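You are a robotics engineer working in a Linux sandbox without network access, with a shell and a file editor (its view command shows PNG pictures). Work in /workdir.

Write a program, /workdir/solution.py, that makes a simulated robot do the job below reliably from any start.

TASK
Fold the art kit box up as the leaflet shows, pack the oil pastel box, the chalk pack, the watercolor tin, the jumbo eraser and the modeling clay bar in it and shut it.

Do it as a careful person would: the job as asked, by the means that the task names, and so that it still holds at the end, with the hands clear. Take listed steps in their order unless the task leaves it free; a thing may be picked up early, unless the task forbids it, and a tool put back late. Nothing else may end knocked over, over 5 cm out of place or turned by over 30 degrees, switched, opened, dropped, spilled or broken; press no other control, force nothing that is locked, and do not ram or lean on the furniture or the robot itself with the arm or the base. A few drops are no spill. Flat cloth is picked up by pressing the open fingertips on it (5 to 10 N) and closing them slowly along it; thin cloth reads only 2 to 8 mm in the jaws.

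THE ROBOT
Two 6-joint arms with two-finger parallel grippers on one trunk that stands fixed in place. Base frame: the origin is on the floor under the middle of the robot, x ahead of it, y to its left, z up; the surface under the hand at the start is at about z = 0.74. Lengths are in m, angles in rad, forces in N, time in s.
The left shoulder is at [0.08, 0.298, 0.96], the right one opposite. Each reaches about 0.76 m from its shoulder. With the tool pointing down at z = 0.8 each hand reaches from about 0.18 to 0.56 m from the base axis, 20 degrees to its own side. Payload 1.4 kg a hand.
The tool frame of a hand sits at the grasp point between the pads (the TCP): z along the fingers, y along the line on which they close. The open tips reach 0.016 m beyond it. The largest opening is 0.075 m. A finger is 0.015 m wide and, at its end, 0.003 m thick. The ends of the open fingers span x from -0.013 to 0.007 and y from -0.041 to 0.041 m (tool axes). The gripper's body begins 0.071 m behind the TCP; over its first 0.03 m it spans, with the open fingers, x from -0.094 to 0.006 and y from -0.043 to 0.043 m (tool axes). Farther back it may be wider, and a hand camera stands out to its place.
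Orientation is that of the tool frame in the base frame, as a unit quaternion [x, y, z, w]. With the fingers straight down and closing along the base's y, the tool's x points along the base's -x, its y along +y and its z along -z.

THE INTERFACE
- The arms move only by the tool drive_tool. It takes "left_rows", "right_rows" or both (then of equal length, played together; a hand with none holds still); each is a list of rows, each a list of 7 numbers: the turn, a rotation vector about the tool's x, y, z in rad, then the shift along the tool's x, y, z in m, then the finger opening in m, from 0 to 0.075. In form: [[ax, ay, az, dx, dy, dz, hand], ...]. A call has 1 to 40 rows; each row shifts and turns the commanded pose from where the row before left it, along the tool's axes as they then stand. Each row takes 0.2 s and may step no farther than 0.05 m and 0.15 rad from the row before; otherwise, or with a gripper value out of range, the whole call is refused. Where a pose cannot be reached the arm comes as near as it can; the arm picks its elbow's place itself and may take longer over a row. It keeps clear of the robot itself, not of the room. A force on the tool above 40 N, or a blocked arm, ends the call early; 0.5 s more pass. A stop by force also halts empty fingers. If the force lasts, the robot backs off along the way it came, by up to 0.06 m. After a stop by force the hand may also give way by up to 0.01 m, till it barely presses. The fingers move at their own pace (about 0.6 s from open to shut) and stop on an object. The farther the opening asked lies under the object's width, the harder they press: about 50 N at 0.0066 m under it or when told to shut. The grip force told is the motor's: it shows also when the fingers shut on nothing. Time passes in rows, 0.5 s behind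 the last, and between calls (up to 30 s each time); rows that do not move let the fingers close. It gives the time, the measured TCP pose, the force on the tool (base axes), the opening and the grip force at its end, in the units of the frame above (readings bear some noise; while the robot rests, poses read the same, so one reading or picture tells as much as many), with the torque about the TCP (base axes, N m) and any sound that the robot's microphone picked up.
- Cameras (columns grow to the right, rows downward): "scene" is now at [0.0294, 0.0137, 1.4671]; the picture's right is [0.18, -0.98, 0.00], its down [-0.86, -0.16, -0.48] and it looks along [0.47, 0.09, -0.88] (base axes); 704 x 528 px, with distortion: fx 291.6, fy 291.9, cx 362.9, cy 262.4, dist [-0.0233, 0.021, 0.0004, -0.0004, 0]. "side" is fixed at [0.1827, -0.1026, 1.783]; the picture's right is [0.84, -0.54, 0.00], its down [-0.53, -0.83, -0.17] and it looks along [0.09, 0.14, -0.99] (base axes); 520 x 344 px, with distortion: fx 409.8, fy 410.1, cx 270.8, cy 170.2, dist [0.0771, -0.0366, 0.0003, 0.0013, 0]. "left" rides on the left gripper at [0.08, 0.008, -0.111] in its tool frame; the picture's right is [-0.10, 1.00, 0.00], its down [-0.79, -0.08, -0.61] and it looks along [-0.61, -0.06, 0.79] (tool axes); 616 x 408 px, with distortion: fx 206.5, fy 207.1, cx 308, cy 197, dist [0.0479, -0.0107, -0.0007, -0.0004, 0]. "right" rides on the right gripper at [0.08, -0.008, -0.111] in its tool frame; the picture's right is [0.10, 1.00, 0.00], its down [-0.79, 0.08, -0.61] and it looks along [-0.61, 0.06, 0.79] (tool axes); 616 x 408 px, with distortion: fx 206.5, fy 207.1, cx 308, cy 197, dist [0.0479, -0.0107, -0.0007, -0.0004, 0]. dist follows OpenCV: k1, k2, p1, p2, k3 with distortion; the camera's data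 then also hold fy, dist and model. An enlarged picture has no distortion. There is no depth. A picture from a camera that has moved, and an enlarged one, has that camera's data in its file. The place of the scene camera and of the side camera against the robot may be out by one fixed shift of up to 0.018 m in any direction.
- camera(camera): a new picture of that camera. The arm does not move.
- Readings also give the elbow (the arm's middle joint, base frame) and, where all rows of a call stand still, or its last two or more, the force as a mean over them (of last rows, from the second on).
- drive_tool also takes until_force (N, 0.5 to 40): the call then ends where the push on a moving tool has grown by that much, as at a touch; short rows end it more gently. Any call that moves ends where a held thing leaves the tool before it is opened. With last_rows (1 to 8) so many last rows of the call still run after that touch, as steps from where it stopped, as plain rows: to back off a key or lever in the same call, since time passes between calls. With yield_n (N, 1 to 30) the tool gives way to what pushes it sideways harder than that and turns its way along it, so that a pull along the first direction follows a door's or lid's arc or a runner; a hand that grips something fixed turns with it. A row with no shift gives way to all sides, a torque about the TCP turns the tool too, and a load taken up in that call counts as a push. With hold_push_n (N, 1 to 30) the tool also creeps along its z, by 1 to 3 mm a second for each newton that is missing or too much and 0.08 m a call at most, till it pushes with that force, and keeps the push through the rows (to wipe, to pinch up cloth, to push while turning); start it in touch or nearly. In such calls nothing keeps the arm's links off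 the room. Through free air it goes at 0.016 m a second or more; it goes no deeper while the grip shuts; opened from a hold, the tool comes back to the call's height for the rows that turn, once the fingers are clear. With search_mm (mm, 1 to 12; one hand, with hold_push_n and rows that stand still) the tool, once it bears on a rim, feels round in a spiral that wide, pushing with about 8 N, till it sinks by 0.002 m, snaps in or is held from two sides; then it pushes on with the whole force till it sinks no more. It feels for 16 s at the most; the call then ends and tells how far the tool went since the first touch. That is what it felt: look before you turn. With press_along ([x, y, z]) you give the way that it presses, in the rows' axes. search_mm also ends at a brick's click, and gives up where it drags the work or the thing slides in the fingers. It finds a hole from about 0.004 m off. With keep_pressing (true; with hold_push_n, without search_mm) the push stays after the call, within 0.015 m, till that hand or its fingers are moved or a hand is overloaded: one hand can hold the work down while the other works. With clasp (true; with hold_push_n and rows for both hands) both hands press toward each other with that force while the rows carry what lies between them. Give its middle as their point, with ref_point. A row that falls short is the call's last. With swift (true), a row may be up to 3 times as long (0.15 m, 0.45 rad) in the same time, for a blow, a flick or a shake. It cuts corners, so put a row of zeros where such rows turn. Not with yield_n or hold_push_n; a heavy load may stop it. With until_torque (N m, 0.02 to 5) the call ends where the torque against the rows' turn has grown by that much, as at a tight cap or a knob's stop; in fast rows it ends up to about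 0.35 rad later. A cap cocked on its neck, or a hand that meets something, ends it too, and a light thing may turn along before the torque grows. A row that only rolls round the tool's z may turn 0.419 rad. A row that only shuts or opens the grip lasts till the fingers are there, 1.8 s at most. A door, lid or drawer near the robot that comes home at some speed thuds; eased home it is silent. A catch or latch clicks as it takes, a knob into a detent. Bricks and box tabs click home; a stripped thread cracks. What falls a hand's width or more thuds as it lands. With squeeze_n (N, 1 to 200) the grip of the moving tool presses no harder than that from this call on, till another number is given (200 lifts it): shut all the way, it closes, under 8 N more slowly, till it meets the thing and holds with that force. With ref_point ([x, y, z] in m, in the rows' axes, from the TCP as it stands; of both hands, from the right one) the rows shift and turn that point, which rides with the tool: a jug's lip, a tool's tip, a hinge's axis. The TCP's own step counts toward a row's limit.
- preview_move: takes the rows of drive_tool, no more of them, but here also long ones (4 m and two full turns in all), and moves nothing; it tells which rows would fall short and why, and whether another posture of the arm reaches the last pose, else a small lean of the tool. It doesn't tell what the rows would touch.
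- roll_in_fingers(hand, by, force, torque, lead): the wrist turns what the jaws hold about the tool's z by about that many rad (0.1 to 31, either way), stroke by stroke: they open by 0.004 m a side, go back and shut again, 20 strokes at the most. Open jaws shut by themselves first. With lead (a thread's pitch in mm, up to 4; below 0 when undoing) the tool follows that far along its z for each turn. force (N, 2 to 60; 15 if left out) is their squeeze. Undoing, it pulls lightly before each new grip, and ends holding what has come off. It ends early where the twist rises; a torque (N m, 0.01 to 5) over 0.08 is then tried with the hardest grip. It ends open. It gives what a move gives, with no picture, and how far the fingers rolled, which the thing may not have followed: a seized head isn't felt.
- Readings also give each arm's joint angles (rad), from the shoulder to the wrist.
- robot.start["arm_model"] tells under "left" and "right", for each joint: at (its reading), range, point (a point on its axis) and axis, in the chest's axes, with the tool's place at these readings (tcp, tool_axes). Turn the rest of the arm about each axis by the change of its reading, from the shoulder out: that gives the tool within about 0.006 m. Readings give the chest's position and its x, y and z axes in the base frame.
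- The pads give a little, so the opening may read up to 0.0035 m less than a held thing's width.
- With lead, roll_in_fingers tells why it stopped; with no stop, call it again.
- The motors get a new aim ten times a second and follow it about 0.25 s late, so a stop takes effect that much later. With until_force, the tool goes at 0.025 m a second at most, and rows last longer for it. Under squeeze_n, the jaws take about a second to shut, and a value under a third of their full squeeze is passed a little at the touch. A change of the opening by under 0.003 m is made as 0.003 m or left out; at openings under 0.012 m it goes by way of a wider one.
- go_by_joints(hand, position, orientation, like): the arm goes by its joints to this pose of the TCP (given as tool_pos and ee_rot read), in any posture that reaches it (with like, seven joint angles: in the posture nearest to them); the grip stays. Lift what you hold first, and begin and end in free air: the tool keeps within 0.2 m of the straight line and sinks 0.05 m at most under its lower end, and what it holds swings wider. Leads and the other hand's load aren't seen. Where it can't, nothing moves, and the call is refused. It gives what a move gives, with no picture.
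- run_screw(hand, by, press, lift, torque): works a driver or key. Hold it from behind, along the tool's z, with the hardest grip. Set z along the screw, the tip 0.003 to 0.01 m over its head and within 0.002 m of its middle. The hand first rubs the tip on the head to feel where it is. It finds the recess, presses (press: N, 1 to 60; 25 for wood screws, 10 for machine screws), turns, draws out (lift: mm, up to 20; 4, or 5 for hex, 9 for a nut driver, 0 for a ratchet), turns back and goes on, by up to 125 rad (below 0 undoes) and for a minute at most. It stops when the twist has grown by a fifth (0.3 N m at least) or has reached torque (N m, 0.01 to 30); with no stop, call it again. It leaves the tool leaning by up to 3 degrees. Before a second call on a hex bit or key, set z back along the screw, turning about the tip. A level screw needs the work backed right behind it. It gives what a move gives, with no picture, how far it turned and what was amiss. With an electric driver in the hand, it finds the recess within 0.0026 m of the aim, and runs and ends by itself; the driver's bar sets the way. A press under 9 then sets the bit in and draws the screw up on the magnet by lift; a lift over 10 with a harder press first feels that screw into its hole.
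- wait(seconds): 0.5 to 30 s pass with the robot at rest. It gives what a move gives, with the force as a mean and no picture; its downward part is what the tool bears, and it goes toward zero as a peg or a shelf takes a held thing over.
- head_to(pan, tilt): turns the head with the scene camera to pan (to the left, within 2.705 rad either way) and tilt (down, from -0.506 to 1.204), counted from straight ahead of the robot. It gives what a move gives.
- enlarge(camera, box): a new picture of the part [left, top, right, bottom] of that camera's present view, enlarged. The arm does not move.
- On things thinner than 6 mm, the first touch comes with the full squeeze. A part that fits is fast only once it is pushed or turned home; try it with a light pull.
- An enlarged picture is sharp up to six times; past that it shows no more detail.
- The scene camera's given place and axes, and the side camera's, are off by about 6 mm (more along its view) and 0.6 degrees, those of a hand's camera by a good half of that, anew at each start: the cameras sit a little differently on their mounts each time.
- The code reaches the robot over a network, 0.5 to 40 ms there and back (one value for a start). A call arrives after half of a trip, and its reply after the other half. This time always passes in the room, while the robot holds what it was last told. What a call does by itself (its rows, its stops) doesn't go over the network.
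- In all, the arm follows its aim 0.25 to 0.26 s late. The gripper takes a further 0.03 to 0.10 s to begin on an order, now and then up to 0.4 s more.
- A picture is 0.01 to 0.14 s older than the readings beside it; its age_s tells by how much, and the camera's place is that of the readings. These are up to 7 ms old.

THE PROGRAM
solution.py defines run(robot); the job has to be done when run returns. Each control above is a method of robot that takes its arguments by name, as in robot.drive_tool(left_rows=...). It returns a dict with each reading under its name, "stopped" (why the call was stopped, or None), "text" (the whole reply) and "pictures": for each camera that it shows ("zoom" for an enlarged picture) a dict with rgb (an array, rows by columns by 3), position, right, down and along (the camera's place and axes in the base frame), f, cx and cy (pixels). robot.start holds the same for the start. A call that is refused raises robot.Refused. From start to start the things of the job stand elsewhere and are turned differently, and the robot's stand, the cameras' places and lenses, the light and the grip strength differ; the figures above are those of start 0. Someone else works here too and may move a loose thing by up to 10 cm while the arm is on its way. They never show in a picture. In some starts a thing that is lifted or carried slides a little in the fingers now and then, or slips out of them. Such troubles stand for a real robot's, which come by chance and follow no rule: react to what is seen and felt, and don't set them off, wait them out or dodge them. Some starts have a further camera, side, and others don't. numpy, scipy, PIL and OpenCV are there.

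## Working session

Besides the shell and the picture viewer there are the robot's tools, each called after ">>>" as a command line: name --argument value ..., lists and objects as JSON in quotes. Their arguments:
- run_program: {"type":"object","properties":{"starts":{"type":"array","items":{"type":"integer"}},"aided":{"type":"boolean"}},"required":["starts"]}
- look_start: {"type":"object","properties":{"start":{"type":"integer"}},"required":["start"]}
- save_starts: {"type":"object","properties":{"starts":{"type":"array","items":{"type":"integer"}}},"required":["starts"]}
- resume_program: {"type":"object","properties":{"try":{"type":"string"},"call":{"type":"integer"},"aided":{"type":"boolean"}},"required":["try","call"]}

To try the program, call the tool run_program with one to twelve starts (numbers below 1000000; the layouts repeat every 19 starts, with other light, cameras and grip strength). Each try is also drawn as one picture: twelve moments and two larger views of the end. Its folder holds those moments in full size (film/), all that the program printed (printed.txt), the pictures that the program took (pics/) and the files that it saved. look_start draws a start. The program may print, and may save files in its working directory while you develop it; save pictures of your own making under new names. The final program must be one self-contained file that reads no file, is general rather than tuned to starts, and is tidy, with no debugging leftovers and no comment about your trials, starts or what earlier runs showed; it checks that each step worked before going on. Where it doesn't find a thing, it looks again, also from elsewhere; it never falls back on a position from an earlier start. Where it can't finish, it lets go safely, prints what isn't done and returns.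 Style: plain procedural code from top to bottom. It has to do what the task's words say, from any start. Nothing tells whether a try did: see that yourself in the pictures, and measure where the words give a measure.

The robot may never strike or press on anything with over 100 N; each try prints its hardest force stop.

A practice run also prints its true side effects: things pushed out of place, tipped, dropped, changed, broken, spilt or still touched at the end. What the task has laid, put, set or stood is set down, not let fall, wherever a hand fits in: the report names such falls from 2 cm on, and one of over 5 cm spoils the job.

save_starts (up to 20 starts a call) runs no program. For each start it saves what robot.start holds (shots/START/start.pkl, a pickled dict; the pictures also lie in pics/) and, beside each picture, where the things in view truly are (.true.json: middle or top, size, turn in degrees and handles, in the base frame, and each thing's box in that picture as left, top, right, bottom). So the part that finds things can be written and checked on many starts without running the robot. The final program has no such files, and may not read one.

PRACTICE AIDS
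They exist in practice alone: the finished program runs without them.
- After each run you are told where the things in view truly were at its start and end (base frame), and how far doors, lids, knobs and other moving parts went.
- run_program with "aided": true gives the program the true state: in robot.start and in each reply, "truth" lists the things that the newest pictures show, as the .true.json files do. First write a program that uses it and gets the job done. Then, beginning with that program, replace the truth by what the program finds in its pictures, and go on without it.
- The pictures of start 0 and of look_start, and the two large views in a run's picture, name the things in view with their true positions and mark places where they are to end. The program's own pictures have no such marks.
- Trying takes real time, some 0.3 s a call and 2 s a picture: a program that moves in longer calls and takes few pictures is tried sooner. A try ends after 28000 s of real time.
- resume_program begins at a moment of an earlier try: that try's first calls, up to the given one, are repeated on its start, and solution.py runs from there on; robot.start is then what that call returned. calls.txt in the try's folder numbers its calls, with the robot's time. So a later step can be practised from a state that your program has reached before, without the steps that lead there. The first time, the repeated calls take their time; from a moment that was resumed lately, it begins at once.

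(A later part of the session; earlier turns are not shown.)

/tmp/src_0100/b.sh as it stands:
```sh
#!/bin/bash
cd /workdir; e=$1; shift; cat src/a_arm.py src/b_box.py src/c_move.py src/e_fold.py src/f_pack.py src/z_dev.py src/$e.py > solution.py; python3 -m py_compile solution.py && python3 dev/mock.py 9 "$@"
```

```bash
cd /workdir; pkill -f scan2; wc -l src/*.py; cat src/b.sh; cat src/a_arm.py src/b_box.py
```

```text
  166 src/a_arm.py
   97 src/b_box.py
  282 src/c_move.py
  254 src/d_see.py
  410 src/e_fold.py
   46 src/f_pack.py
    5 src/x1.py
    5 src/x2.py
   32 src/x3.py
   36 src/x4.py
   12 src/x5.py
    5 src/x6.py
   33 src/x7.py
   99 src/z_dev.py
 1482 total
#!/bin/bash
# b.sh NAME [runs/dir logindex]: build solution.py (dev version), optionally with the state of an earlier run
cd /workdir; cat src/a_arm.py src/b_box.py src/c_move.py src/d_see.py src/e_fold.py src/f_pack.py $(ls src/g_*.py 2>/dev/null) src/z_dev.py src/$1.py > solution.py
if [ -n "$2" ]; then python3 - $2 $3 <<'P'
import sys, pickle, base64, zlib
e = pickle.load(open(sys.argv[1] + '/log.pkl', 'rb'))[int(sys.argv[2])]
s = open('solution.py').read().replace('RESUME = None', 'RESUME = ' + repr(base64.b64encode(zlib.compress(pickle.dumps((e['S'], e['TRUE']))))))
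open('solution.py', 'w').write(s)
P
python3 dev/at.py $2 $3; fi
python3 -m pyflakes solution.py 2>/dev/null | grep -v redefinition; python3 -m py_compile solution.py
import re

import cv2
import numpy as np
from scipy.ndimage import map_coordinates
from scipy.spatial import cKDTree
from scipy.spatial.distance import cdist
from scipy.spatial.transform import Rotation

# ---------------------------------------------------------------- the arms

HANDS = ('left', 'right')
OTHER = {'left': 'right', 'right': 'left'}
SIGN = {'left': np.array([-1, 1, 1, 1, -1, -1.]), 'right': np.ones(6)}
ROOT = {'left': np.array([0.06, 0.3, 0.96]), 'right': np.array([0.06, -0.3, 0.96])}
LOW = np.array([-2.583, -1.536, 0.035, -1.536, 0.035, -2.059])
HIGH = np.array([3.019, 2.059, 3.054, 1.536, 3.107, 2.059])
WRIST_TO_TCP = np.array([0.044, 0, 0.1663])
STIFFNESS = np.array([80, 80, 80, 10, 10.5, 10])            # of the joints' drives, N m / rad
FLEX = np.radians([0.05, 0.05, 0.06, 0.4, 0.4, 0.4])        # give beyond the encoders, rad / N m
SAG = np.radians([0, 0.1, 0.1, 0.5, 0, 0])                  # the same under the arm's own weight
LAG = np.radians([0.32, 0.8, 0.55, 0.45, 0.45, 0.42])       # by which friction holds a joint back
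TIP = np.array([0.001, 0, 0.016])                           # end of the shut fingers, tool axes
TABLE = 0.74
U, V, Z = np.eye(3)

# Balls that fill an arm: link (0 tool, 1 wrist, 2 forearm, 3 upper arm), middle and radius in mm, and
# 1 if there is a mirrored twin, 2 if both ride on the fingers.
BALLS = np.array([
    (0, 4, 4, 14, 5, 2), (0, 3, 2, -15, 6, 2), (0, 6, 6, -35, 9, 2), (0, -33, -1, -32, 11, 2),
    (0, -99, 7, -65, 6, 2), (0, 8, 19, -59, 5, 2), (0, -91, 44, -70, 7, 1), (0, -45, 51, -70, 10, 1),
    (0, 0, 46, -67, 5, 1), (0, -44, 0, -100, 26, 0), (0, -46, 0, -159, 36, 0), (0, 92, 0, -122, 17, 0),
    (0, 52, 0, -113, 15, 0), (1, -2, 0, 14, 53, 0), (1, 14, 0, 68, 29, 0), (1, -74, 0, 85, 30, 0),
    (1, -68, 0, 53, 36, 0), (1, -84, 19, 79, 18, 1), (1, -40, 17, 99, 18, 1), (1, -39, 14, 23, 22, 1),
    (2, -68, 18, 228, 35, 1), (2, -58, 0, 180, 40, 0), (2, -60, 0, 120, 37, 0), (2, -58, 0, 60, 40, 0),
    (2, -40, 0, 5, 48, 0), (2, -2, 0, 6, 66, 0), (3, 0, 0, 170, 48, 0), (3, 0, 0, 90, 48, 0)], float)
MIRROR = np.r_[np.ones(len(BALLS)), -np.ones((BALLS[:, 5] > 0).sum())]
BALLS = np.r_[BALLS, BALLS[BALLS[:, 5] > 0]]
RADII = BALLS[:, 4] / 1000


def turn(axis, angle):
    """Rotation matrices about a coordinate axis (0, 1 or 2)."""
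    c, s = np.cos(angle), np.sin(angle)
    i, j = (axis + 1) % 3, (axis + 2) % 3
    R = np.zeros(np.shape(angle) + (3, 3))
    R[..., axis, axis] = 1
    R[..., i, i] = R[..., j, j] = c
    R[..., i, j], R[..., j, i] = -s, s
    return R


def pose(R, p):
    T = np.zeros(np.broadcast_shapes(np.shape(R)[:-2], np.shape(p)[:-1]) + (4, 4))
    T[..., :3, :3], T[..., :3, 3], T[..., 3, 3] = R, p, 1
    return T


def carry(T, p):
    """Points p, given in the frame T, in the frame that T is given in."""
    return (T[..., :3, :3] @ np.asarray(p, float)[..., None])[..., 0] + T[..., :3, 3]


def unit(v):
    return np.asarray(v, float) / np.linalg.norm(v, axis=-1, keepdims=True)


def swing(degrees, start, toward=Z):
    """The direction `start`, turned by so many degrees toward another, square to it."""
    a = np.radians(degrees)
    return np.cos(a) * np.asarray(start, float) + np.sin(a) * np.asarray(toward, float)


def heading(degrees):
    return swing(degrees, U, V)


def axes(z, x):
    """Tool axes with the fingers along z and x as near to the given one as can be."""
    z = unit(z)
    y = unit(np.cross(z, x))
    return np.stack([np.cross(y, z), y, np.broadcast_to(z, y.shape)], -1)


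def chain(hand, q):
    """For joint angles q: a point on each joint's axis, the axes, and the tool's pose."""
    a = q * SIGN[hand]
    R1 = turn(2, a[..., 0])
    R2 = R1 @ turn(1, a[..., 1])
    R3 = R2 @ turn(1, a[..., 2])
    R4 = R3 @ turn(1, a[..., 3])
    R5 = R4 @ turn(0, SIGN[hand][4] * (q[..., 4] - np.pi / 2))
    R6 = R5 @ turn(2, a[..., 5])
    shoulder = ROOT[hand] + R1 @ [0.02, 0, 0]
    elbow = shoulder + R2 @ [0, 0, 0.264]
    bend = elbow + R3 @ [-0.06, 0, 0.245]
    wrist = bend + R4 @ [0, 0, 0.074]
    points = np.stack([ROOT[hand] + 0 * wrist, shoulder, elbow, bend, wrist, wrist], -2)
    lines = np.stack([R1[..., 2], R1[..., 1], R1[..., 1], R1[..., 1], R4[..., 0], R5[..., 2]], -2)
    return points, lines * SIGN[hand][:, None], pose(R6, wrist + R6 @ WRIST_TO_TCP)


def tool_at(hand, q):
    return chain(hand, q)[2]


def joints_for(hand, T):
    """Joint angles, elbow up, for tool poses T; the arm is straight where it cannot reach."""
    R = T[..., :3, :3]
    w = T[..., :3, 3] - R @ WRIST_TO_TCP - ROOT[hand]
    yaw = np.arctan2(w[..., 1], w[..., 0])
    M = turn(2, -yaw) @ R
    pitch = np.arctan2(M[..., 0, 2], M[..., 2, 2]) % (2 * np.pi)
    r = np.hypot(w[..., 0], w[..., 1]) - 0.02 - 0.074 * np.sin(pitch)
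    z = w[..., 2] - 0.074 * np.cos(pitch)
    upper, fore = 0.264, np.hypot(0.245, 0.06)
    b = np.arccos(np.clip((r * r + z * z - upper ** 2 - fore ** 2) / (2 * upper * fore), -1, 1))
    q2 = np.arctan2(r, z) - np.arctan2(fore * np.sin(b), upper + fore * np.cos(b))
    q3 = b + np.arctan2(0.06, 0.245)
    q = np.stack([yaw, q2, q3, pitch - q2 - q3, -np.arcsin(np.clip(M[..., 1, 2], -1, 1)),
                  np.arctan2(M[..., 1, 0], M[..., 1, 1])], -1)
    return q * SIGN[hand] + [0, 0, 0, 0, np.pi / 2, 0]


def margin(q):
    """How far (rad) the joints are from their limits and from a straight arm."""
    return np.minimum(np.minimum(q - LOW, HIGH - q).min(-1), (q[..., 2] - 0.39) / 2)


def weight_torques(hand, q):
    points, lines, T = chain(hand, q)
    middles = np.stack([(points[..., k, :] + points[..., k + 1, :]) / 2 for k in (1, 2, 3, 4)]
                       + [carry(T, [-0.044, 0, -0.09])], -2)
    masses = np.array([1.24, 0.85, 0.46, 0.35, 0.65]) * (np.arange(6)[:, None] <= np.arange(1, 6))
    moments = np.cross(middles[..., None, :, :] - points[..., None, :], -9.81 * Z)
    return np.einsum('jk,...jki,...ji->...j', masses, moments, lines)


def push_torques(hand, q, at, load):
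    """Joint torques for a force at the tool point `at` and a moment (six numbers)."""
    points, lines, T = chain(hand, q)
    arms = np.cross(lines, carry(T, at)[..., None, :] - points)
    return (np.concatenate([arms, lines], -1) * load[..., None, :]).sum(-1)


def balls(hand, q, opening):
    """Middles of the balls that fill the arm."""
    points, _, T = chain(hand, q)
    R1, pitch = turn(2, SIGN[hand][0] * q[..., 0]), np.cumsum(q[..., 1:4], -1)
    links = np.stack([T] + [pose(R1 @ turn(1, pitch[..., k - 1]), points[..., k, :]) for k in (3, 2, 1)], -3)
    c = np.broadcast_to(BALLS[:, 1:4] / 1000, q.shape[:-1] + (len(BALLS), 3)).copy()
    c[..., 1] = (c[..., 1] + (BALLS[:, 5] == 2) * np.asarray(opening)[..., None] / 2) * MIRROR
    return carry(links[..., BALLS[:, 0].astype(int), :, :], c)


def trunk_gap(c):
    """Room between an arm's balls and the robot's own stand."""
    dx, dz = c[..., 0] - 0.165, c[..., 2] - 0.872
    return (np.where((dx > 0) & (dz > 0), np.hypot(dx, dz), np.maximum(dx, dz)) - RADII).min(-1)


def arm_gap(a, b):
    """Room between each arm posture in a and all of the other arm's postures in b."""
    d = cdist(a.reshape(-1, 3), b.reshape(-1, 3)) - np.tile(RADII, len(b))
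    return (d.min(1).reshape(len(a), -1) - RADII).min(1) + 0.008


# ---------------------------------------------------------------- the box
# Box frame: origin under the middle of the floor, u along the front wall and away from the robot,
# v toward the front wall, z up. Lengths in this frame are in mm.

CARD = 3.0
SIDE_U, FRONT_V, EAR_V, WALL = 111.2, 91.6, 88.2, 53.1


def mirrored(half):
    return half + [(-u, v) for u, v in half[::-1]]


def blank():
    """Panels of the flat blank: name -> (parent, point on the crease, way out from it, outline)."""
    panels = {
        'floor': (None, (0, 0), U, mirrored([(111.2, -91.6), (111.2, 91.6)])),
        'front': ('floor', (0, 91.6), V, mirrored([(112, 91.6), (112, 144.7)])),
        'top': ('front', (0, 144.7), V, mirrored([(108.5, 144.7), (108.5, 151.1)])),
        'inner': ('top', (0, 151.1), V, mirrored([(108.3, 151.1), (105.5, 201.3), (78, 201.3), (76.5, 204.3),
                                                  (45.5, 204.3), (44, 201.3)])),
        'back': ('floor', (0, -91.6), -V, mirrored([(111, -144.8), (111, -91.6)])),
        'lid': ('back', (0, -144.8), -V, mirrored([(107, -317.5), (107, -144.8)])),
        'flap': ('lid', (0, -317.5), -V, mirrored([(90.3, -361.7), (102, -317.5)]))}
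    for side, s in (('far', 1), ('near', -1)):
        wall = [(111.2, -88.2), (163.8, -88.2), (163.8, 88.2), (111.2, 88.2)]
        wing = [(107, -310), (151.5, -293), (151.5, -200), (139, -177), (127, -161), (117, -154), (107, -151)]
        ear = [(114.5, 88.2), (162.3, 88.2), (162.3, 127), (152, 147.5), (114.5, 147.5)]
        panels[side] = ('floor', (s * 111.2, 0), s * U, [(s * u, v) for u, v in wall])
        panels[side + ' wing'] = ('lid', (s * 107, 0), s * U, [(s * u, v) for u, v in wing])
        for end, e in (('front', 1), ('back', -1)):
            panels[f'{side} {end}'] = (side, (0, e * 88.2), e * V, [(s * u, e * v) for u, v in ear])
    return panels


PANELS = blank()


def panel_frames(angles):
    """For crease angles in degrees: where each panel has gone from the flat blank, in the box frame."""
    frames = {}
    for name, (parent, point, out, _) in PANELS.items():
        R = turn(int(out[0] != 0), np.radians(angles.get(name, 0)) * (out[1] - out[0]))
        hinge = np.array([*point, CARD / 2])
        frames[name] = frames[parent] @ pose(R, hinge - R @ hinge) if parent else np.eye(4)
    return frames


def inside(outline, points):
    a = np.array(outline, float)
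    b = np.roll(a, -1, 0)
    u, v = points[..., :1], points[..., 1:2]
    spans = (a[:, 1] > v) != (b[:, 1] > v)
    cut = a[:, 0] + (v - a[:, 1]) * (b[:, 0] - a[:, 0]) / (b[:, 1] - a[:, 1] + 1e-9)
    return (spans & (u < cut)).sum(-1) % 2 == 1


def panel_points(name, step=8):
    a = np.array(PANELS[name][3], float)
    grid = np.mgrid[a[:, 0].min() + 1:a[:, 0].max():step, a[:, 1].min() + 1:a[:, 1].max():step].reshape(2, -1).T
    rim = [np.linspace(p, q, int(np.linalg.norm(q - p) / step) + 2) for p, q in zip(a, np.roll(a, -1, 0))]
    flat = np.concatenate([grid[inside(a, grid)], *rim])
    return np.c_[flat, np.full(len(flat), CARD / 2)]


PANEL_POINTS = {name: panel_points(name) for name in PANELS}



def blank_map():
    """Which panel covers each square millimetre of the flat blank, or -1."""
    grid = np.mgrid[-400:400, -400:400].transpose(1, 2, 0) + 0.5
    return np.max([np.where(inside(panel[3], grid), k, -1) for k, panel in enumerate(PANELS.values())], 0)


BLANK_MAP = blank_map()


def panel_at(points):
    cell = np.clip(points[..., :2] + 400, 0, 799).astype(int)
    return BLANK_MAP[cell[..., 0], cell[..., 1]]


def rim_points(step=5):
    """Points on the panels' outlines: place, outward direction, panel, and the panel beyond (-1 at a cut edge)."""
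    rows = []
    for k, (_, _, _, outline) in enumerate(PANELS.values()):
        a = np.array(outline, float)
        for p, q in zip(a, np.roll(a, -1, 0)):
            count, out = int(np.linalg.norm(q - p) / step), unit([q[1] - p[1], p[0] - q[0]])
            out = -out if inside(a, (p + q) / 2 + out) else out
            rows += [(*(p + (i + 0.5) / count * (q - p)), CARD / 2, *out, 0, k) for i in range(count)]
    rows = np.array(rows)
    return rows[:, :3], rows[:, 3:6], rows[:, 6].astype(int), panel_at(rows[:, :3] + 1.2 * rows[:, 3:6])


RIM, RIM_OUT, RIM_PANEL, RIM_BEYOND = rim_points()
```

```bash
cd /workdir; cat src/c_move.py
```

```text
# ---------------------------------------------------------------- moving
# A stop on a hand's way is a dict: the tool's true pose T, the opening w, and the force f that
# the tool point `at` is to exert there. The soft joints are told so much beyond it as that takes.

class Trouble(Exception):
    """A step did not go as it should."""


S = {}      # what is known: the robot, its last readings and commands, the box, the calibration


def stop(point, R, w=0, force=(0, 0, 0), finger=0, other=(0, 0, 0)):
    """The fingertip at a point (box frame); finger: +1 or -1 for the pad of one finger, 0 for the middle.
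    `other` is the force that the other finger exerts."""
    at = TIP + finger * w / 2000 * V
    T = pose(R, np.asarray(point, float) / 1000 - R @ at)
    load = np.array([np.add(force, other), np.cross(-finger * w / 1000 * R[:, 1], other)])
    return dict(T=S['box'] @ T, w=w / 1000, f=(load @ S['box'][:3, :3].T).ravel(), at=at)


def stacked(path):
    return {k: np.array([p[k] for p in path]) for k in ('T', 'w', 'f', 'at')}


def joint_error(hand, q):
    """By how much the joints truly stand beyond their readings."""
    return S['offset'][hand] + S['sag'][hand] * weight_torques(hand, q)


def joints_told(hand, p):
    q = joints_for(hand, p['T'])
    return q - joint_error(hand, q) + push_torques(hand, q, p['at'], p['f']) * (1 / STIFFNESS + FLEX)


def read_pose(hand):
    r = S['reading']
    return pose(Rotation.from_quat(r[hand + '_ee_rot']).as_matrix(), r[hand + '_tool_pos'])


def joints_under_load(hand):
    """The joints' readings, less what they give under the push of the tool."""
    q = joints_for(hand, read_pose(hand))
    return q - FLEX * STIFFNESS * (joints_for(hand, S['told'][hand]) - q - LAG * S['slip'][hand])


def true_pose(hand):
    q = joints_under_load(hand)
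    return tool_at(hand, q + joint_error(hand, q))


def in_box(points):
    return carry(np.linalg.inv(S['box']), points) * 1000


def in_room(points):
    return carry(S['box'], np.asarray(points, float) / 1000)


def fingertip(hand):
    return in_box(carry(true_pose(hand), S['aim'][hand]['at']))


def start_from_reading(hand):
    S['told'][hand] = read_pose(hand)
    S['slip'][hand] = np.zeros(6)
    w = S['aim'][hand]['w'] if hand in S['aim'] else min(S['reading'][hand + '_gripper_width'], 0.075)
    S['aim'][hand] = dict(T=true_pose(hand), w=w, f=np.zeros(6), at=TIP)


def call(name, **arguments):
    reply = getattr(S['robot'], name)(**arguments)
    if 'left_tool_pos' in reply:
        S['reading'] = reply
    return reply


def distance(A, B):
    return np.linalg.norm(A[:3, 3] - B[:3, 3]), Rotation.from_matrix(A[:3, :3].T @ B[:3, :3]).magnitude()


def between(A, B, t):
    spin = Rotation.from_matrix(A[:3, :3].T @ B[:3, :3]).as_rotvec()
    return pose(A[:3, :3] @ Rotation.from_rotvec(t * spin).as_matrix(), A[:3, 3] + t * (B[:3, 3] - A[:3, 3]))


def blend(a, b, t):
    p = {k: a[k] + (b[k] - a[k]) * t for k in ('w', 'f', 'at')}
    p['T'] = between(a['T'], b['T'], t)
    p['T'][:3, 3] += (1 - t) * carry(a['T'], a['at']) + t * carry(b['T'], b['at']) - carry(p['T'], p['at'])
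    return p


def rows_for(poses, openings, start):
    steps = np.linalg.inv(np.array([start] + poses[:-1])) @ np.array(poses)
    spins = Rotation.from_matrix(steps[:, :3, :3]).as_rotvec()
    return np.c_[spins, steps[:, :3, 3], np.clip(openings, 0, 0.075)].tolist()


def play(states, holding, options):
    """Drive through these states (hand -> told pose, aim, friction) in rows of the allowed size."""
    rows, before = [], S['told']
    for state in states:
        splits = int(max(max(np.array(distance(before[h], state[h][0])) / [0.0495, 0.149]) for h in state)) + 1
        rows += [{h: (between(before[h], told, k / splits), aim, slip) for h, (told, aim, slip) in state.items()}
                 for k in range(1, splits + 1)]
        before = {h: state[h][0] for h in state}
    for first in range(0, len(rows), 40):
        part = rows[first:first + 40]
        arguments = {h + '_rows': rows_for([row[h][0] for row in part], [row[h][1]['w'] for row in part],
                                           S['told'][h]) for h in part[0]}
        answer = S['robot'].preview_move(**arguments)['text']
        if 'fall short' in answer:
            raise Trouble('no way for the arms: ' + answer[:200])
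        stopped = call('drive_tool', **arguments, **options)['stopped']
        done = re.search(r'row (\d+)', stopped or '')
        done = min(int(done[1]), len(part)) if done else len(part)
        for h in part[0]:
            S['told'][h], S['aim'][h], S['slip'][h] = part[done - 1][h]
        if stopped:
            idle = {h: (S['told'][h], S['aim'][h], S['slip'][h]) for h in HANDS}
            for h in HANDS:
                start_from_reading(h)
            if holding or 'left the tool' not in stopped:
                raise Trouble(stopped)
            return play([idle | row for row in rows[first + done:]] or [idle], holding, options)


def go(paths, step=30, rest=0, holding=False, **options):
    """Play the hands' paths (hand -> list of stops) together, so many mm a row at most."""
    aim, slip = ({h: S[k][h] for h in paths} for k in ('aim', 'slip'))
    states = []
    for i in range(max(len(path) for path in paths.values())):
        begin, end = dict(aim), {h: path[min(i, len(path) - 1)] for h, path in paths.items()}
        parts = max(np.ceil(max(np.array([*distance(begin[h]['T'], end[h]['T']),
                                          np.linalg.norm(begin[h]['f'] - end[h]['f'])])
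                                / [step / 1000, 0.125, 3])) for h in paths)
        for t in np.arange(1, max(parts, 1) + 1) / max(parts, 1):
            states.append({})
            for h in paths:
                p = blend(begin[h], end[h], t)
                moved = joints_for(h, p['T']) - joints_for(h, aim[h]['T'])
                aim[h], slip[h] = p, np.clip(slip[h] + moved / 0.002, -1, 1)
                q = joints_told(h, p) + LAG * slip[h]
                if min(margin(q), margin(joints_for(h, p['T']))) < 0.005:
                    raise Trouble(f'the {h} hand cannot reach')
                states[-1][h] = tool_at(h, q), p, slip[h]
    play(states + states[-1:] * rest, holding, options)


def move(hand, *path, **options):
    go({hand: path}, **options)


def raised(p, mm, w=None):
    """The same stop, higher and with no push."""
    return dict(p, T=pose(np.eye(3), mm / 1000 * Z) @ p['T'], f=np.zeros(6), w=p['w'] if w is None else w / 1000)


def parked(hand):
    """Out of the scene camera's way, with the hand's camera on the box."""
    s = 1 if hand == 'left' else -1
    R = axes([0.35, -0.28 * s, -0.8], heading(180 - 15 * s))
    return dict(T=pose(R, [0.33, 0.38 * s - 0.1, TABLE + 0.28]), w=0, f=np.zeros(6), at=TIP)


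def aloft(hand, p, height):
    """The stop raised to this height at least, as near to that as the joints allow."""
    p = raised(p, 1000 * max(height - carry(p['T'], TIP)[2], 0))
    q = np.clip(joints_for(hand, p['T']), LOW + [0.1, 0.1, 0.5, 0.1, 0.1, 0.05], HIGH - [0.1, 0.1, 0.1, 0.1, 0.1, 0.05])
    return dict(p, T=tool_at(hand, q))


def flight(hand, start, goal, height, count):
    """Up to a safe height, across by the joints, and down to the goal."""
    up, over = aloft(hand, start, height), aloft(hand, goal, height)
    q = np.linspace(joints_for(hand, up['T']), joints_for(hand, over['T']), count + 1)[1:]
    return [up] + [aloft(hand, dict(over, T=T), height) for T in tool_at(hand, q)] + [goal]


def least_gap(starts, paths):
    """Least room between the arms while they play these paths together."""
    count, c = max(len(path) for path in paths.values()), {}
    for h in HANDS:
        path = [starts[h]] + paths.get(h, [])
        p = stacked(path + path[-1:] * (count + 1 - len(path)))
        q = joints_told(h, p)
        c[h] = balls(h, np.linspace(q[:-1], q[1:], 4)[1:], np.maximum(p['w'][:-1], p['w'][1:]))
    apart = np.linalg.norm(c['left'][..., None, :] - c['right'][..., None, :, :], axis=-1)
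    return (apart - RADII - RADII[:, None]).min() + 0.008


def travel(goals):
    """Take hands (hand -> stop) through free air: together if there is room, else one after the other."""
    height = in_room([0, 0, max(120, 45 + max(carry(frame, PANEL_POINTS[name])[:, 2].max()
                                              for name, frame in panel_frames(S['angles']).items()))])[2]
    orders = [[goals]]
    for h in goals:
        mine, others = {h: goals[h]}, {k: goals[k] for k in goals if k != h}
        orders += [[mine, others], [{h: parked(h)}, others, mine]]
    rated = []
    for order in orders:
        now, legs, gap = dict(S['aim']), [], 1
        for leg in filter(None, order):
            turns = max(np.abs(joints_for(h, now[h]['T']) - joints_for(h, leg[h]['T'])).max() for h in leg)
            legs.append({h: flight(h, now[h], leg[h], height, int(turns / 0.1) + 1) for h in leg})
            gap = min(gap, least_gap(now, legs[-1]))
            now.update(leg)
        rated.append((min(gap, 0.02) - 0.001 * len(legs), legs))
    for paths in max(rated, key=lambda way: way[0])[1]:
        go(paths, step=45)


# ---------------------------------------------------------------- choosing postures

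def box_cloud(*states, leave=('floor',)):
    """The panels that stand off the table, in each of these sets of crease angles, for distance queries."""
    points = [carry(frame, PANEL_POINTS[name]) for angles in states
              for name, frame in panel_frames(angles).items() if name not in leave]
    points = np.concatenate(points)
    return cKDTree(in_room(np.r_[points[points[:, 2] > 8], [[0, 0, 2000]]]))


def room_along(hand, path):
    """Least joint margin and gap to the stand on a path, and the arm's balls as it is and as it is told."""
    p = stacked(path)
    q = np.array([joints_for(hand, p['T']), joints_told(hand, p)])
    c = balls(hand, q, p['w'])
    return margin(q).min(), trunk_gap(c).min(), c


def holds(hand, spots, force, cloud):
    """Ways to press the shut fingers on one of these spots (u, v, z, cost), the best first."""
    tilts = [-Z] + [swing(t, -Z, heading(a)) for t in (8, 16, 24, 32, 40) for a in range(0, 360, 30)]
    R = np.array([axes(z, heading(a)) for z in tilts for a in range(0, 360, 20)])
    R, spot = np.tile(R, (len(spots), 1, 1)), np.repeat(np.array(spots, float), len(R), 0)
    p = dict(T=S['box'] @ pose(R, spot[:, :3] / 1000 - R @ TIP), f=np.r_[S['box'][:3, :3] @ force, 0, 0, 0], at=TIP)
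    q = np.array([joints_for(hand, p['T']), joints_told(hand, p)])
    room = margin(q).min(0)
    beyond = np.linalg.norm(np.diff(tool_at(hand, q)[..., :3, 3], axis=0)[0], axis=1)
    cost = spot[:, 3] + 10 * beyond + 5 * np.maximum(0.25 - room, 0)
    good = np.flatnonzero((room > 0.1) & (beyond < 0.1))
    good = good[np.argsort(cost[good])]
    c = balls(hand, q[:, good], 0)
    over_table = (c[0, :, :, 2] - RADII)[:, BALLS[:, 3] != 14].min(1) - S['box'][2, 3]
    off_box = (cloud.query(c[0], distance_upper_bound=0.1)[0] - RADII).min(1)
    free = (trunk_gap(c).min(0) > 0.02) & (over_table > 0.015) & (off_box > 0.012)
    return dict(R=R[good[free]], spot=spot[good[free], :3], cost=cost[good[free]], balls=c[:, free])


def reachable(ways):
    """Those of the ways (cost, hand, stops by stage) that the arm can go, the best first, with the arm's balls."""
    rated = []
    for cost, hand, stops in ways:
        room, gap, c = room_along(hand, [p for stage in stops.values() for p in stage])
        if room > 0.03 and gap > 0.008:
            rated.append((cost + 10 * max(0.15 - room, 0) + 100 * max(0.02 - gap, 0), hand, stops, c))
    if not rated:
        raise Trouble('no posture found')
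    return sorted(rated, key=lambda way: way[0])


def choose(ways, spots, force, cloud):
    """Of these ways the best one, with a hold of the other hand that keeps clear."""
    best, options = (np.inf,), {}
    for cost, hand, tag, c in reachable(ways)[:40]:
        if hand not in options:
            options[hand] = holds(OTHER[hand], spots, force, cloud)
        hold = options[hand]
        for first in range(0, min(len(hold['cost']), 3000), 300):
            part = slice(first, first + 300)
            if cost + hold['cost'][first] > best[0]:
                break
            gap = np.minimum(arm_gap(hold['balls'][0, part], c[0]), arm_gap(hold['balls'][1, part], c[1]))
            total = cost + hold['cost'][part] + 100 * np.maximum(0.022 - gap, 0) + 1e3 * (gap < 0.01)
            k = total.argmin()
            if total[k] < best[0]:
                best = (total[k], hand, tag, hold['spot'][first + k], hold['R'][first + k], gap[k])
    if best[0] > 1e3:
        raise Trouble('no posture found')
    return best
```

```bash
cd /workdir; cat src/d_see.py
```

```text
# ---------------------------------------------------------------- seeing
# A view is an enlarged picture with the true pose of its camera ('eye'). The box is found in views by
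# laying its edges over them. What is fitted is a row of numbers; several rows are tried at once.

CREASES = list(PANELS)[1:]


def nudge(x):
    """Poses for rows of six numbers: a turn in degrees and a shift in mm."""
    R = Rotation.from_rotvec(np.radians(x[..., :3]).reshape(-1, 3)).as_matrix()
    return pose(R.reshape(x.shape[:-1] + (3, 3)), x[..., 3:] / 1000)


def slid(T, x):
    """The pose T, slid over the table by rows of three numbers: u and v in mm and a turn in degrees."""
    return T @ pose(turn(2, np.radians(x[..., 2])), x[..., :3] * [0.001, 0.001, 0])


def grid(*ranges):
    return np.stack(np.meshgrid(*ranges, indexing='ij'), -1).reshape(-1, len(ranges))


def span(reach, step):
    return np.arange(-reach, reach + step / 2, step)


def camera_pose(picture):
    R = Rotation.from_matrix(np.column_stack([picture[k] for k in ('right', 'down', 'along')]))
    return pose(R.as_matrix(), picture['position'])


def pixels(view, points, eye):
    """Where points of the room lie in a view, as column and row."""
    rays = carry(np.linalg.inv(eye), points)
    return rays[..., :2] / np.maximum(rays[..., 2:], 0.01) * view['f'] + [view['cx'], view['cy']]


def take_view(camera, points):
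    """A picture of the part of a camera's field that holds these points of the room."""
    whole = S['lens'][camera]
    eye = true_pose(camera) @ S['mount'][camera] if camera in HANDS else S['mount'][camera]
    size, spots = whole['size'], pixels(whole, points, eye)
    low = np.clip(spots.min(0) - 8, 0, size * 0.8)
    high = np.clip(spots.max(0) + 8, low + size * 0.2, size)
    view = dict(call('enlarge', camera=camera, box=[int(n) for n in (*low, *high)])['pictures']['zoom'], camera=camera, eye=eye)
    view['light'] = np.log(view['rgb'].mean(2, dtype=np.float32) + 20)
    view['scale'] = view['f'] / np.linalg.norm(np.mean(points, 0) - eye[:3, 3]) / 1000      # pixels for a mm
    if camera in HANDS:
        view['joints'] = joints_under_load(camera)
    return view


def in_picture(view, spots):
    """Which of these pixels are in the view and not hidden by the camera's own gripper."""
    x, y = np.moveaxis((spots - [view['cx'], view['cy']]) / view['f'], -1, 0)
    free = (np.abs(x) > np.minimum(0.2 + y, 0.65)) | (view['camera'] not in HANDS)
    return free & ((spots > 3) & (spots < np.array(view['light'].shape[::-1]) - 3)).all(-1)


def sample(image, spots):
    x, y = np.moveaxis(np.clip(spots - 0.5, 0, np.array(image.shape[::-1]) - 1), -1, 0)
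    return map_coordinates(image, [y, x], order=1)


def frames_for(angles):
    """The panels' frames, stacked, for rows of crease angles."""
    frames = panel_frames(dict(zip(CREASES, np.moveaxis(angles, -1, 0))))
    return np.stack(np.broadcast_arrays(*frames.values()), -3)


def eye_over_panels(box, frames, eye):
    """The camera's place against each panel, as if that lay flat in the blank."""
    return carry(np.linalg.inv(frames), 1000 * carry(np.linalg.inv(box), eye[..., :3, 3])[..., None, :])


def rim_in_sight(box, frames, eye, chosen):
    """Which of the chosen rim points are on a cut edge or a contour, with no panel in front of them."""
    eyes = eye_over_panels(box, frames, eye) - CARD / 2 * Z
    inner = eyes[..., 2] > 0
    own, beyond = RIM_PANEL[chosen], RIM_BEYOND[chosen]
    seen = (beyond < 0) | (inner[..., own] != inner[..., beyond])
    points = carry(frames[..., own, :, :], RIM[chosen])
    for k in range(len(PANELS)):
        flat = (points - frames[..., k, None, :3, 3]) @ frames[..., k, :3, :3] - CARD / 2 * Z
        e = eyes[..., k, None, :]
        share = flat[..., 2] / (flat[..., 2] - e[..., 2] + 1e-9)
        seen &= (own == k) | (share < 0.003) | (share > 1) | (panel_at(flat + share[..., None] * (e - flat)) != k)
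    return seen


def rim_pixels(view, box, frames, eye, chosen):
    """Where the chosen rim points lie in a view, on the faces toward the camera, and the way out across the edge."""
    own = RIM_PANEL[chosen]
    inner = eye_over_panels(box, frames, eye)[..., own, 2:] > CARD / 2
    face = RIM[chosen] + np.where(inner, 0.5, -0.5) * CARD * Z
    eye = (np.linalg.inv(box) @ eye)[..., None, :, :]
    spots, ahead = (pixels(view, carry(frames[..., own, :, :], p) / 1000, eye)
                    for p in (face, face + np.cross(Z, RIM_OUT[chosen])))
    return spots, unit((ahead - spots)[..., ::-1] * [-1, 1] + 1e-9) * np.where(inner, 1, -1)


def contrast(view, spots, ways, blur):
    """How well (1 at most) the picture gets darker across these edge points, within about `blur` mm."""
    sigma = max(blur * view['scale'], 0.8)
    if blur not in view:
        view[blur] = cv2.GaussianBlur(view['light'], (0, 0), sigma * 0.7)
    step = sample(view[blur], spots - sigma * ways) - sample(view[blur], spots + sigma * ways)
    return np.clip(step / 0.25, -0.4, 1)


def support(view, box, angles, eye, blur, chosen):
    """How well a view bears out each of these boxes, sets of angles or camera poses."""
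    frames = frames_for(angles)
    seen = rim_in_sight(box.reshape(-1, 4, 4).mean(0), frames, eye.reshape(-1, 4, 4).mean(0), chosen)
    ever = seen.reshape(-1, len(chosen)).any(0)
    spots, ways = rim_pixels(view, box, frames, eye, chosen[ever])
    return ((contrast(view, spots, ways, blur) - 0.3) * (seen[..., ever] & in_picture(view, spots))).sum(-1)


def best_of(rows, score):
    return rows[np.concatenate([score(part) for part in np.array_split(rows, len(rows) // 1000 + 1)]).argmax()]


def edge_misses(view, spots, ways, reach):
    """How far (pixels) beyond these points the picture's edge lies, and whether there is one within `reach` mm."""
    reach = max(reach * view['scale'], 2)
    steps = np.linspace(-reach, reach, 33)
    drop = sum(side * sample(view['light'], spots[:, None] + (steps[:, None] - side * 0.8) * ways[:, None]
                             + aside * ways[:, None, ::-1] * [1, -1]) for side in (1, -1) for aside in (-1.5, 0, 1.5)) / 3
    best = (np.minimum(drop, 0.3 + drop / 3) * np.exp(-(steps / reach) ** 2)).argmax(1)
    weight = np.maximum(drop, 0) ** 2 * (np.abs(steps - steps[best, None]) < 1.2)
    return weight @ steps / (weight.sum(1) + 1e-9), drop[np.arange(len(best)), best] > 0.05


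def settle(views, model, x, mean, spread, reaches):
    """Change x till the edges of model(x) = (box, angles, eyes) lie on those in the views."""
    for reach in reaches:
        box, angles, eyes = model(x + np.r_[[0 * x], np.diag(spread) / 100])
        frames, slopes, misses = frames_for(angles), [], []
        for view, eye in zip(views, eyes):
            seen = np.flatnonzero(rim_in_sight(box[0], frames.reshape(-1, len(PANELS), 4, 4)[0], eye[0], np.arange(len(RIM))))
            spots, ways = rim_pixels(view, box, frames, eye, seen)
            miss, found = edge_misses(view, spots[0], ways[0], reach)
            found &= in_picture(view, spots[0])
            slopes.append(100 * ((spots[1:] - spots[0]) * ways[0]).sum(-1).T[found] / view['scale'])
            misses.append(miss[found] / view['scale'])
        slopes, misses, change = np.concatenate(slopes), np.concatenate(misses), 0 * x
        for tolerance in np.array([1, 0.5, 0.25, 0.2]) * reach:
            weighted = slopes.T / (1 + ((misses - slopes @ change) / tolerance) ** 2) / 4
            change = np.linalg.solve(weighted @ slopes + np.eye(len(x)), weighted @ misses + (mean - x) / spread)
        x = x + change * spread
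    return x


def box_points(*states):
    """Points of the room that the box spans, as it stands and with these other angles."""
    return in_room(np.concatenate([carry(frames_for(angle_row(**state))[RIM_PANEL], RIM) for state in ({}, *states)]))


def angle_row(**other):
    return np.array([(S['angles'] | other)[name] for name in CREASES], float)


def table_view():
    return take_view('scene', grid([0.17, 0.75], [-0.62, 0.42], [S['box'][2, 3]]))


def search_box(views, reach, degrees):
    """Look for the box, folded as it is, within so many mm and degrees of where it was."""
    for blur, every, rows in ((9, 4, grid(span(reach, 12), span(reach, 12), span(degrees, 4))),
                              (3, 2, grid(span(12, 3), span(12, 3), span(4, 1)))):
        S['box'] = slid(S['box'], best_of(rows, lambda x: sum(
            support(v, slid(S['box'], x), angle_row(), v['eye'], blur, np.arange(0, len(RIM), every)) for v in views)))


# ---------------------------------------------------------------- calibrating

def survey_stops(hand, count):
    """Unlike postures from which a hand's camera sees the flat blank."""
    tilts = [-Z] + [swing(t, -Z, heading(a)) for t in (18, 36) for a in range(0, 360, 45)]
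    R = np.array([axes(z, heading(a)) for z in tilts for a in range(0, 360, 30)])
    tips = grid([-100, 0, 90], [-220, -110, 0, 110], [90, 150]) / 1000
    T = (S['box'] @ pose(R, tips[:, None] - R @ TIP)).reshape(-1, 4, 4)
    q = joints_for(hand, T)
    c = balls(hand, q, 0)
    rays = carry(np.linalg.inv(T @ S['mount'][hand])[:, None], box_points()[RIM_BEYOND < 0][::8])
    x, y = np.moveaxis(rays[..., :2] / np.maximum(rays[..., 2:], 0.01), -1, 0)
    sight = ((np.abs(x) < 1.4) & (y > -0.9) & (np.abs(x) > 0.2 + y) & (y < 0.4)).mean(1)
    good = ((margin(q) > 0.12) & (trunk_gap(c) > 0.04) & (sight > 0.45) & (in_box(c)[..., 0] + 1000 * RADII < 180).all(1)
            & (in_box(c)[..., 2] - 1000 * RADII > 70).all(1))
    T, q = T[good], q[good] * [3, 3, 2, 2, 2, 1]
    apart, chosen = cdist(q, q), [sight[good].argmax()]
    while len(chosen) < count:
        chosen.append(apart[chosen].min(0).argmax())
    return [dict(parked(hand), T=T[k]) for k in sorted(chosen, key=lambda k: q[k, 5])]


def fit_calibration(views):
    """Find the joints' errors, the cameras' mounts and the blank's place from these views of the flat blank."""
    def model(x):
        arms = dict(zip(HANDS, np.moveaxis(x[:, 9:45].reshape(-1, 2, 3, 6), 0, 2)))
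        mounts = {h: S['mount'][h] @ nudge(arms[h][2]) for h in HANDS} | {'scene': S['mount']['scene'] @ nudge(x[:, 3:9])}
        eyes = []
        for k, view in enumerate(views):
            eye, h = mounts[view['camera']], view['camera']
            if h in HANDS:
                q = view['joints']
                eye = tool_at(h, q + np.radians(arms[h][0] + arms[h][1] * weight_torques(h, q))) @ eye
            eyes.append(eye @ nudge(x[:, 45 + 6 * k:51 + 6 * k]))
        return slid(S['box'], x), angle_row(), eyes

    mean = np.r_[np.zeros(9), np.tile(np.r_[np.zeros(6), np.degrees(SAG), np.zeros(6)], 2), np.zeros(6 * len(views))]
    arm = [2] * 6 + [0.01, 0.05, 0.05, 0.15, 0.15, 0.1] + [0.35] * 3 + [3] * 3
    spread = np.r_[30, 30, 3, [0.6] * 3, [12] * 3, arm, arm, ([0.06] * 3 + [0.3] * 3) * len(views)]
    x, tries = mean.copy(), grid(span(10, 1.25), span(10, 1.25), span(5, 2.5), [0], [0], span(20, 20))
    for k, eye in enumerate(model(mean[None])[2]):
        if views[k]['camera'] in HANDS:
            x[45 + 6 * k:51 + 6 * k] = best_of(tries, lambda rows: support(
                views[k], S['box'], angle_row(), eye @ nudge(rows), 5, np.arange(0, len(RIM), 3)))
    x = settle(views, model, x, mean, spread, (12, 12, 8, 6, 4, 3, 2.5, 2.5))
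    box, _, eyes = model(x[None])
    S['box'], S['mount']['scene'] = box[0], S['mount']['scene'] @ nudge(x[3:9])
    for h, (offset, sag, mount) in zip(HANDS, x[9:45].reshape(2, 3, 6)):
        S['offset'][h], S['sag'][h], S['mount'][h] = np.radians(offset), np.radians(sag), S['mount'][h] @ nudge(mount)
    return x, eyes


def calibrate():
    travel({h: parked(h) for h in HANDS})
    call('head_to', pan=-0.15, tilt=1.12)
    S['mount']['scene'] = camera_pose(call('camera', camera='scene')['pictures']['scene'])
    search_box([table_view()], 240, 60)
    views = [take_view(camera, box_points()) for camera in ('scene', *HANDS)]
    for hand in HANDS:
        for p in survey_stops(hand, 10):
            travel({hand: p})
            views.append(take_view(hand, box_points()))
        travel({hand: parked(hand)})
    result = fit_calibration(views)
    for h in HANDS:
        S['aim'][h]['T'] = true_pose(h)
    return views, result


def begin(robot):
    S.update(robot=robot, reading=robot.start, told={}, aim={}, slip={}, box=pose(np.eye(3), [0.42, -0.12, TABLE]),
             angles=dict.fromkeys(PANELS, 0), offset=dict.fromkeys(HANDS, np.zeros(6)), sag=dict.fromkeys(HANDS, SAG),
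             floor=dict.fromkeys(HANDS, 0))
    S['lens'] = {camera: dict(f=p['f'], cx=p['cx'], cy=p['cy'], size=np.array(p['rgb'].shape[1::-1]))
                 for camera, p in robot.start['pictures'].items()}
    S['mount'] = {h: np.linalg.inv(read_pose(h)) @ camera_pose(robot.start['pictures'][h]) for h in HANDS}
    for h in HANDS:
        start_from_reading(h)
```

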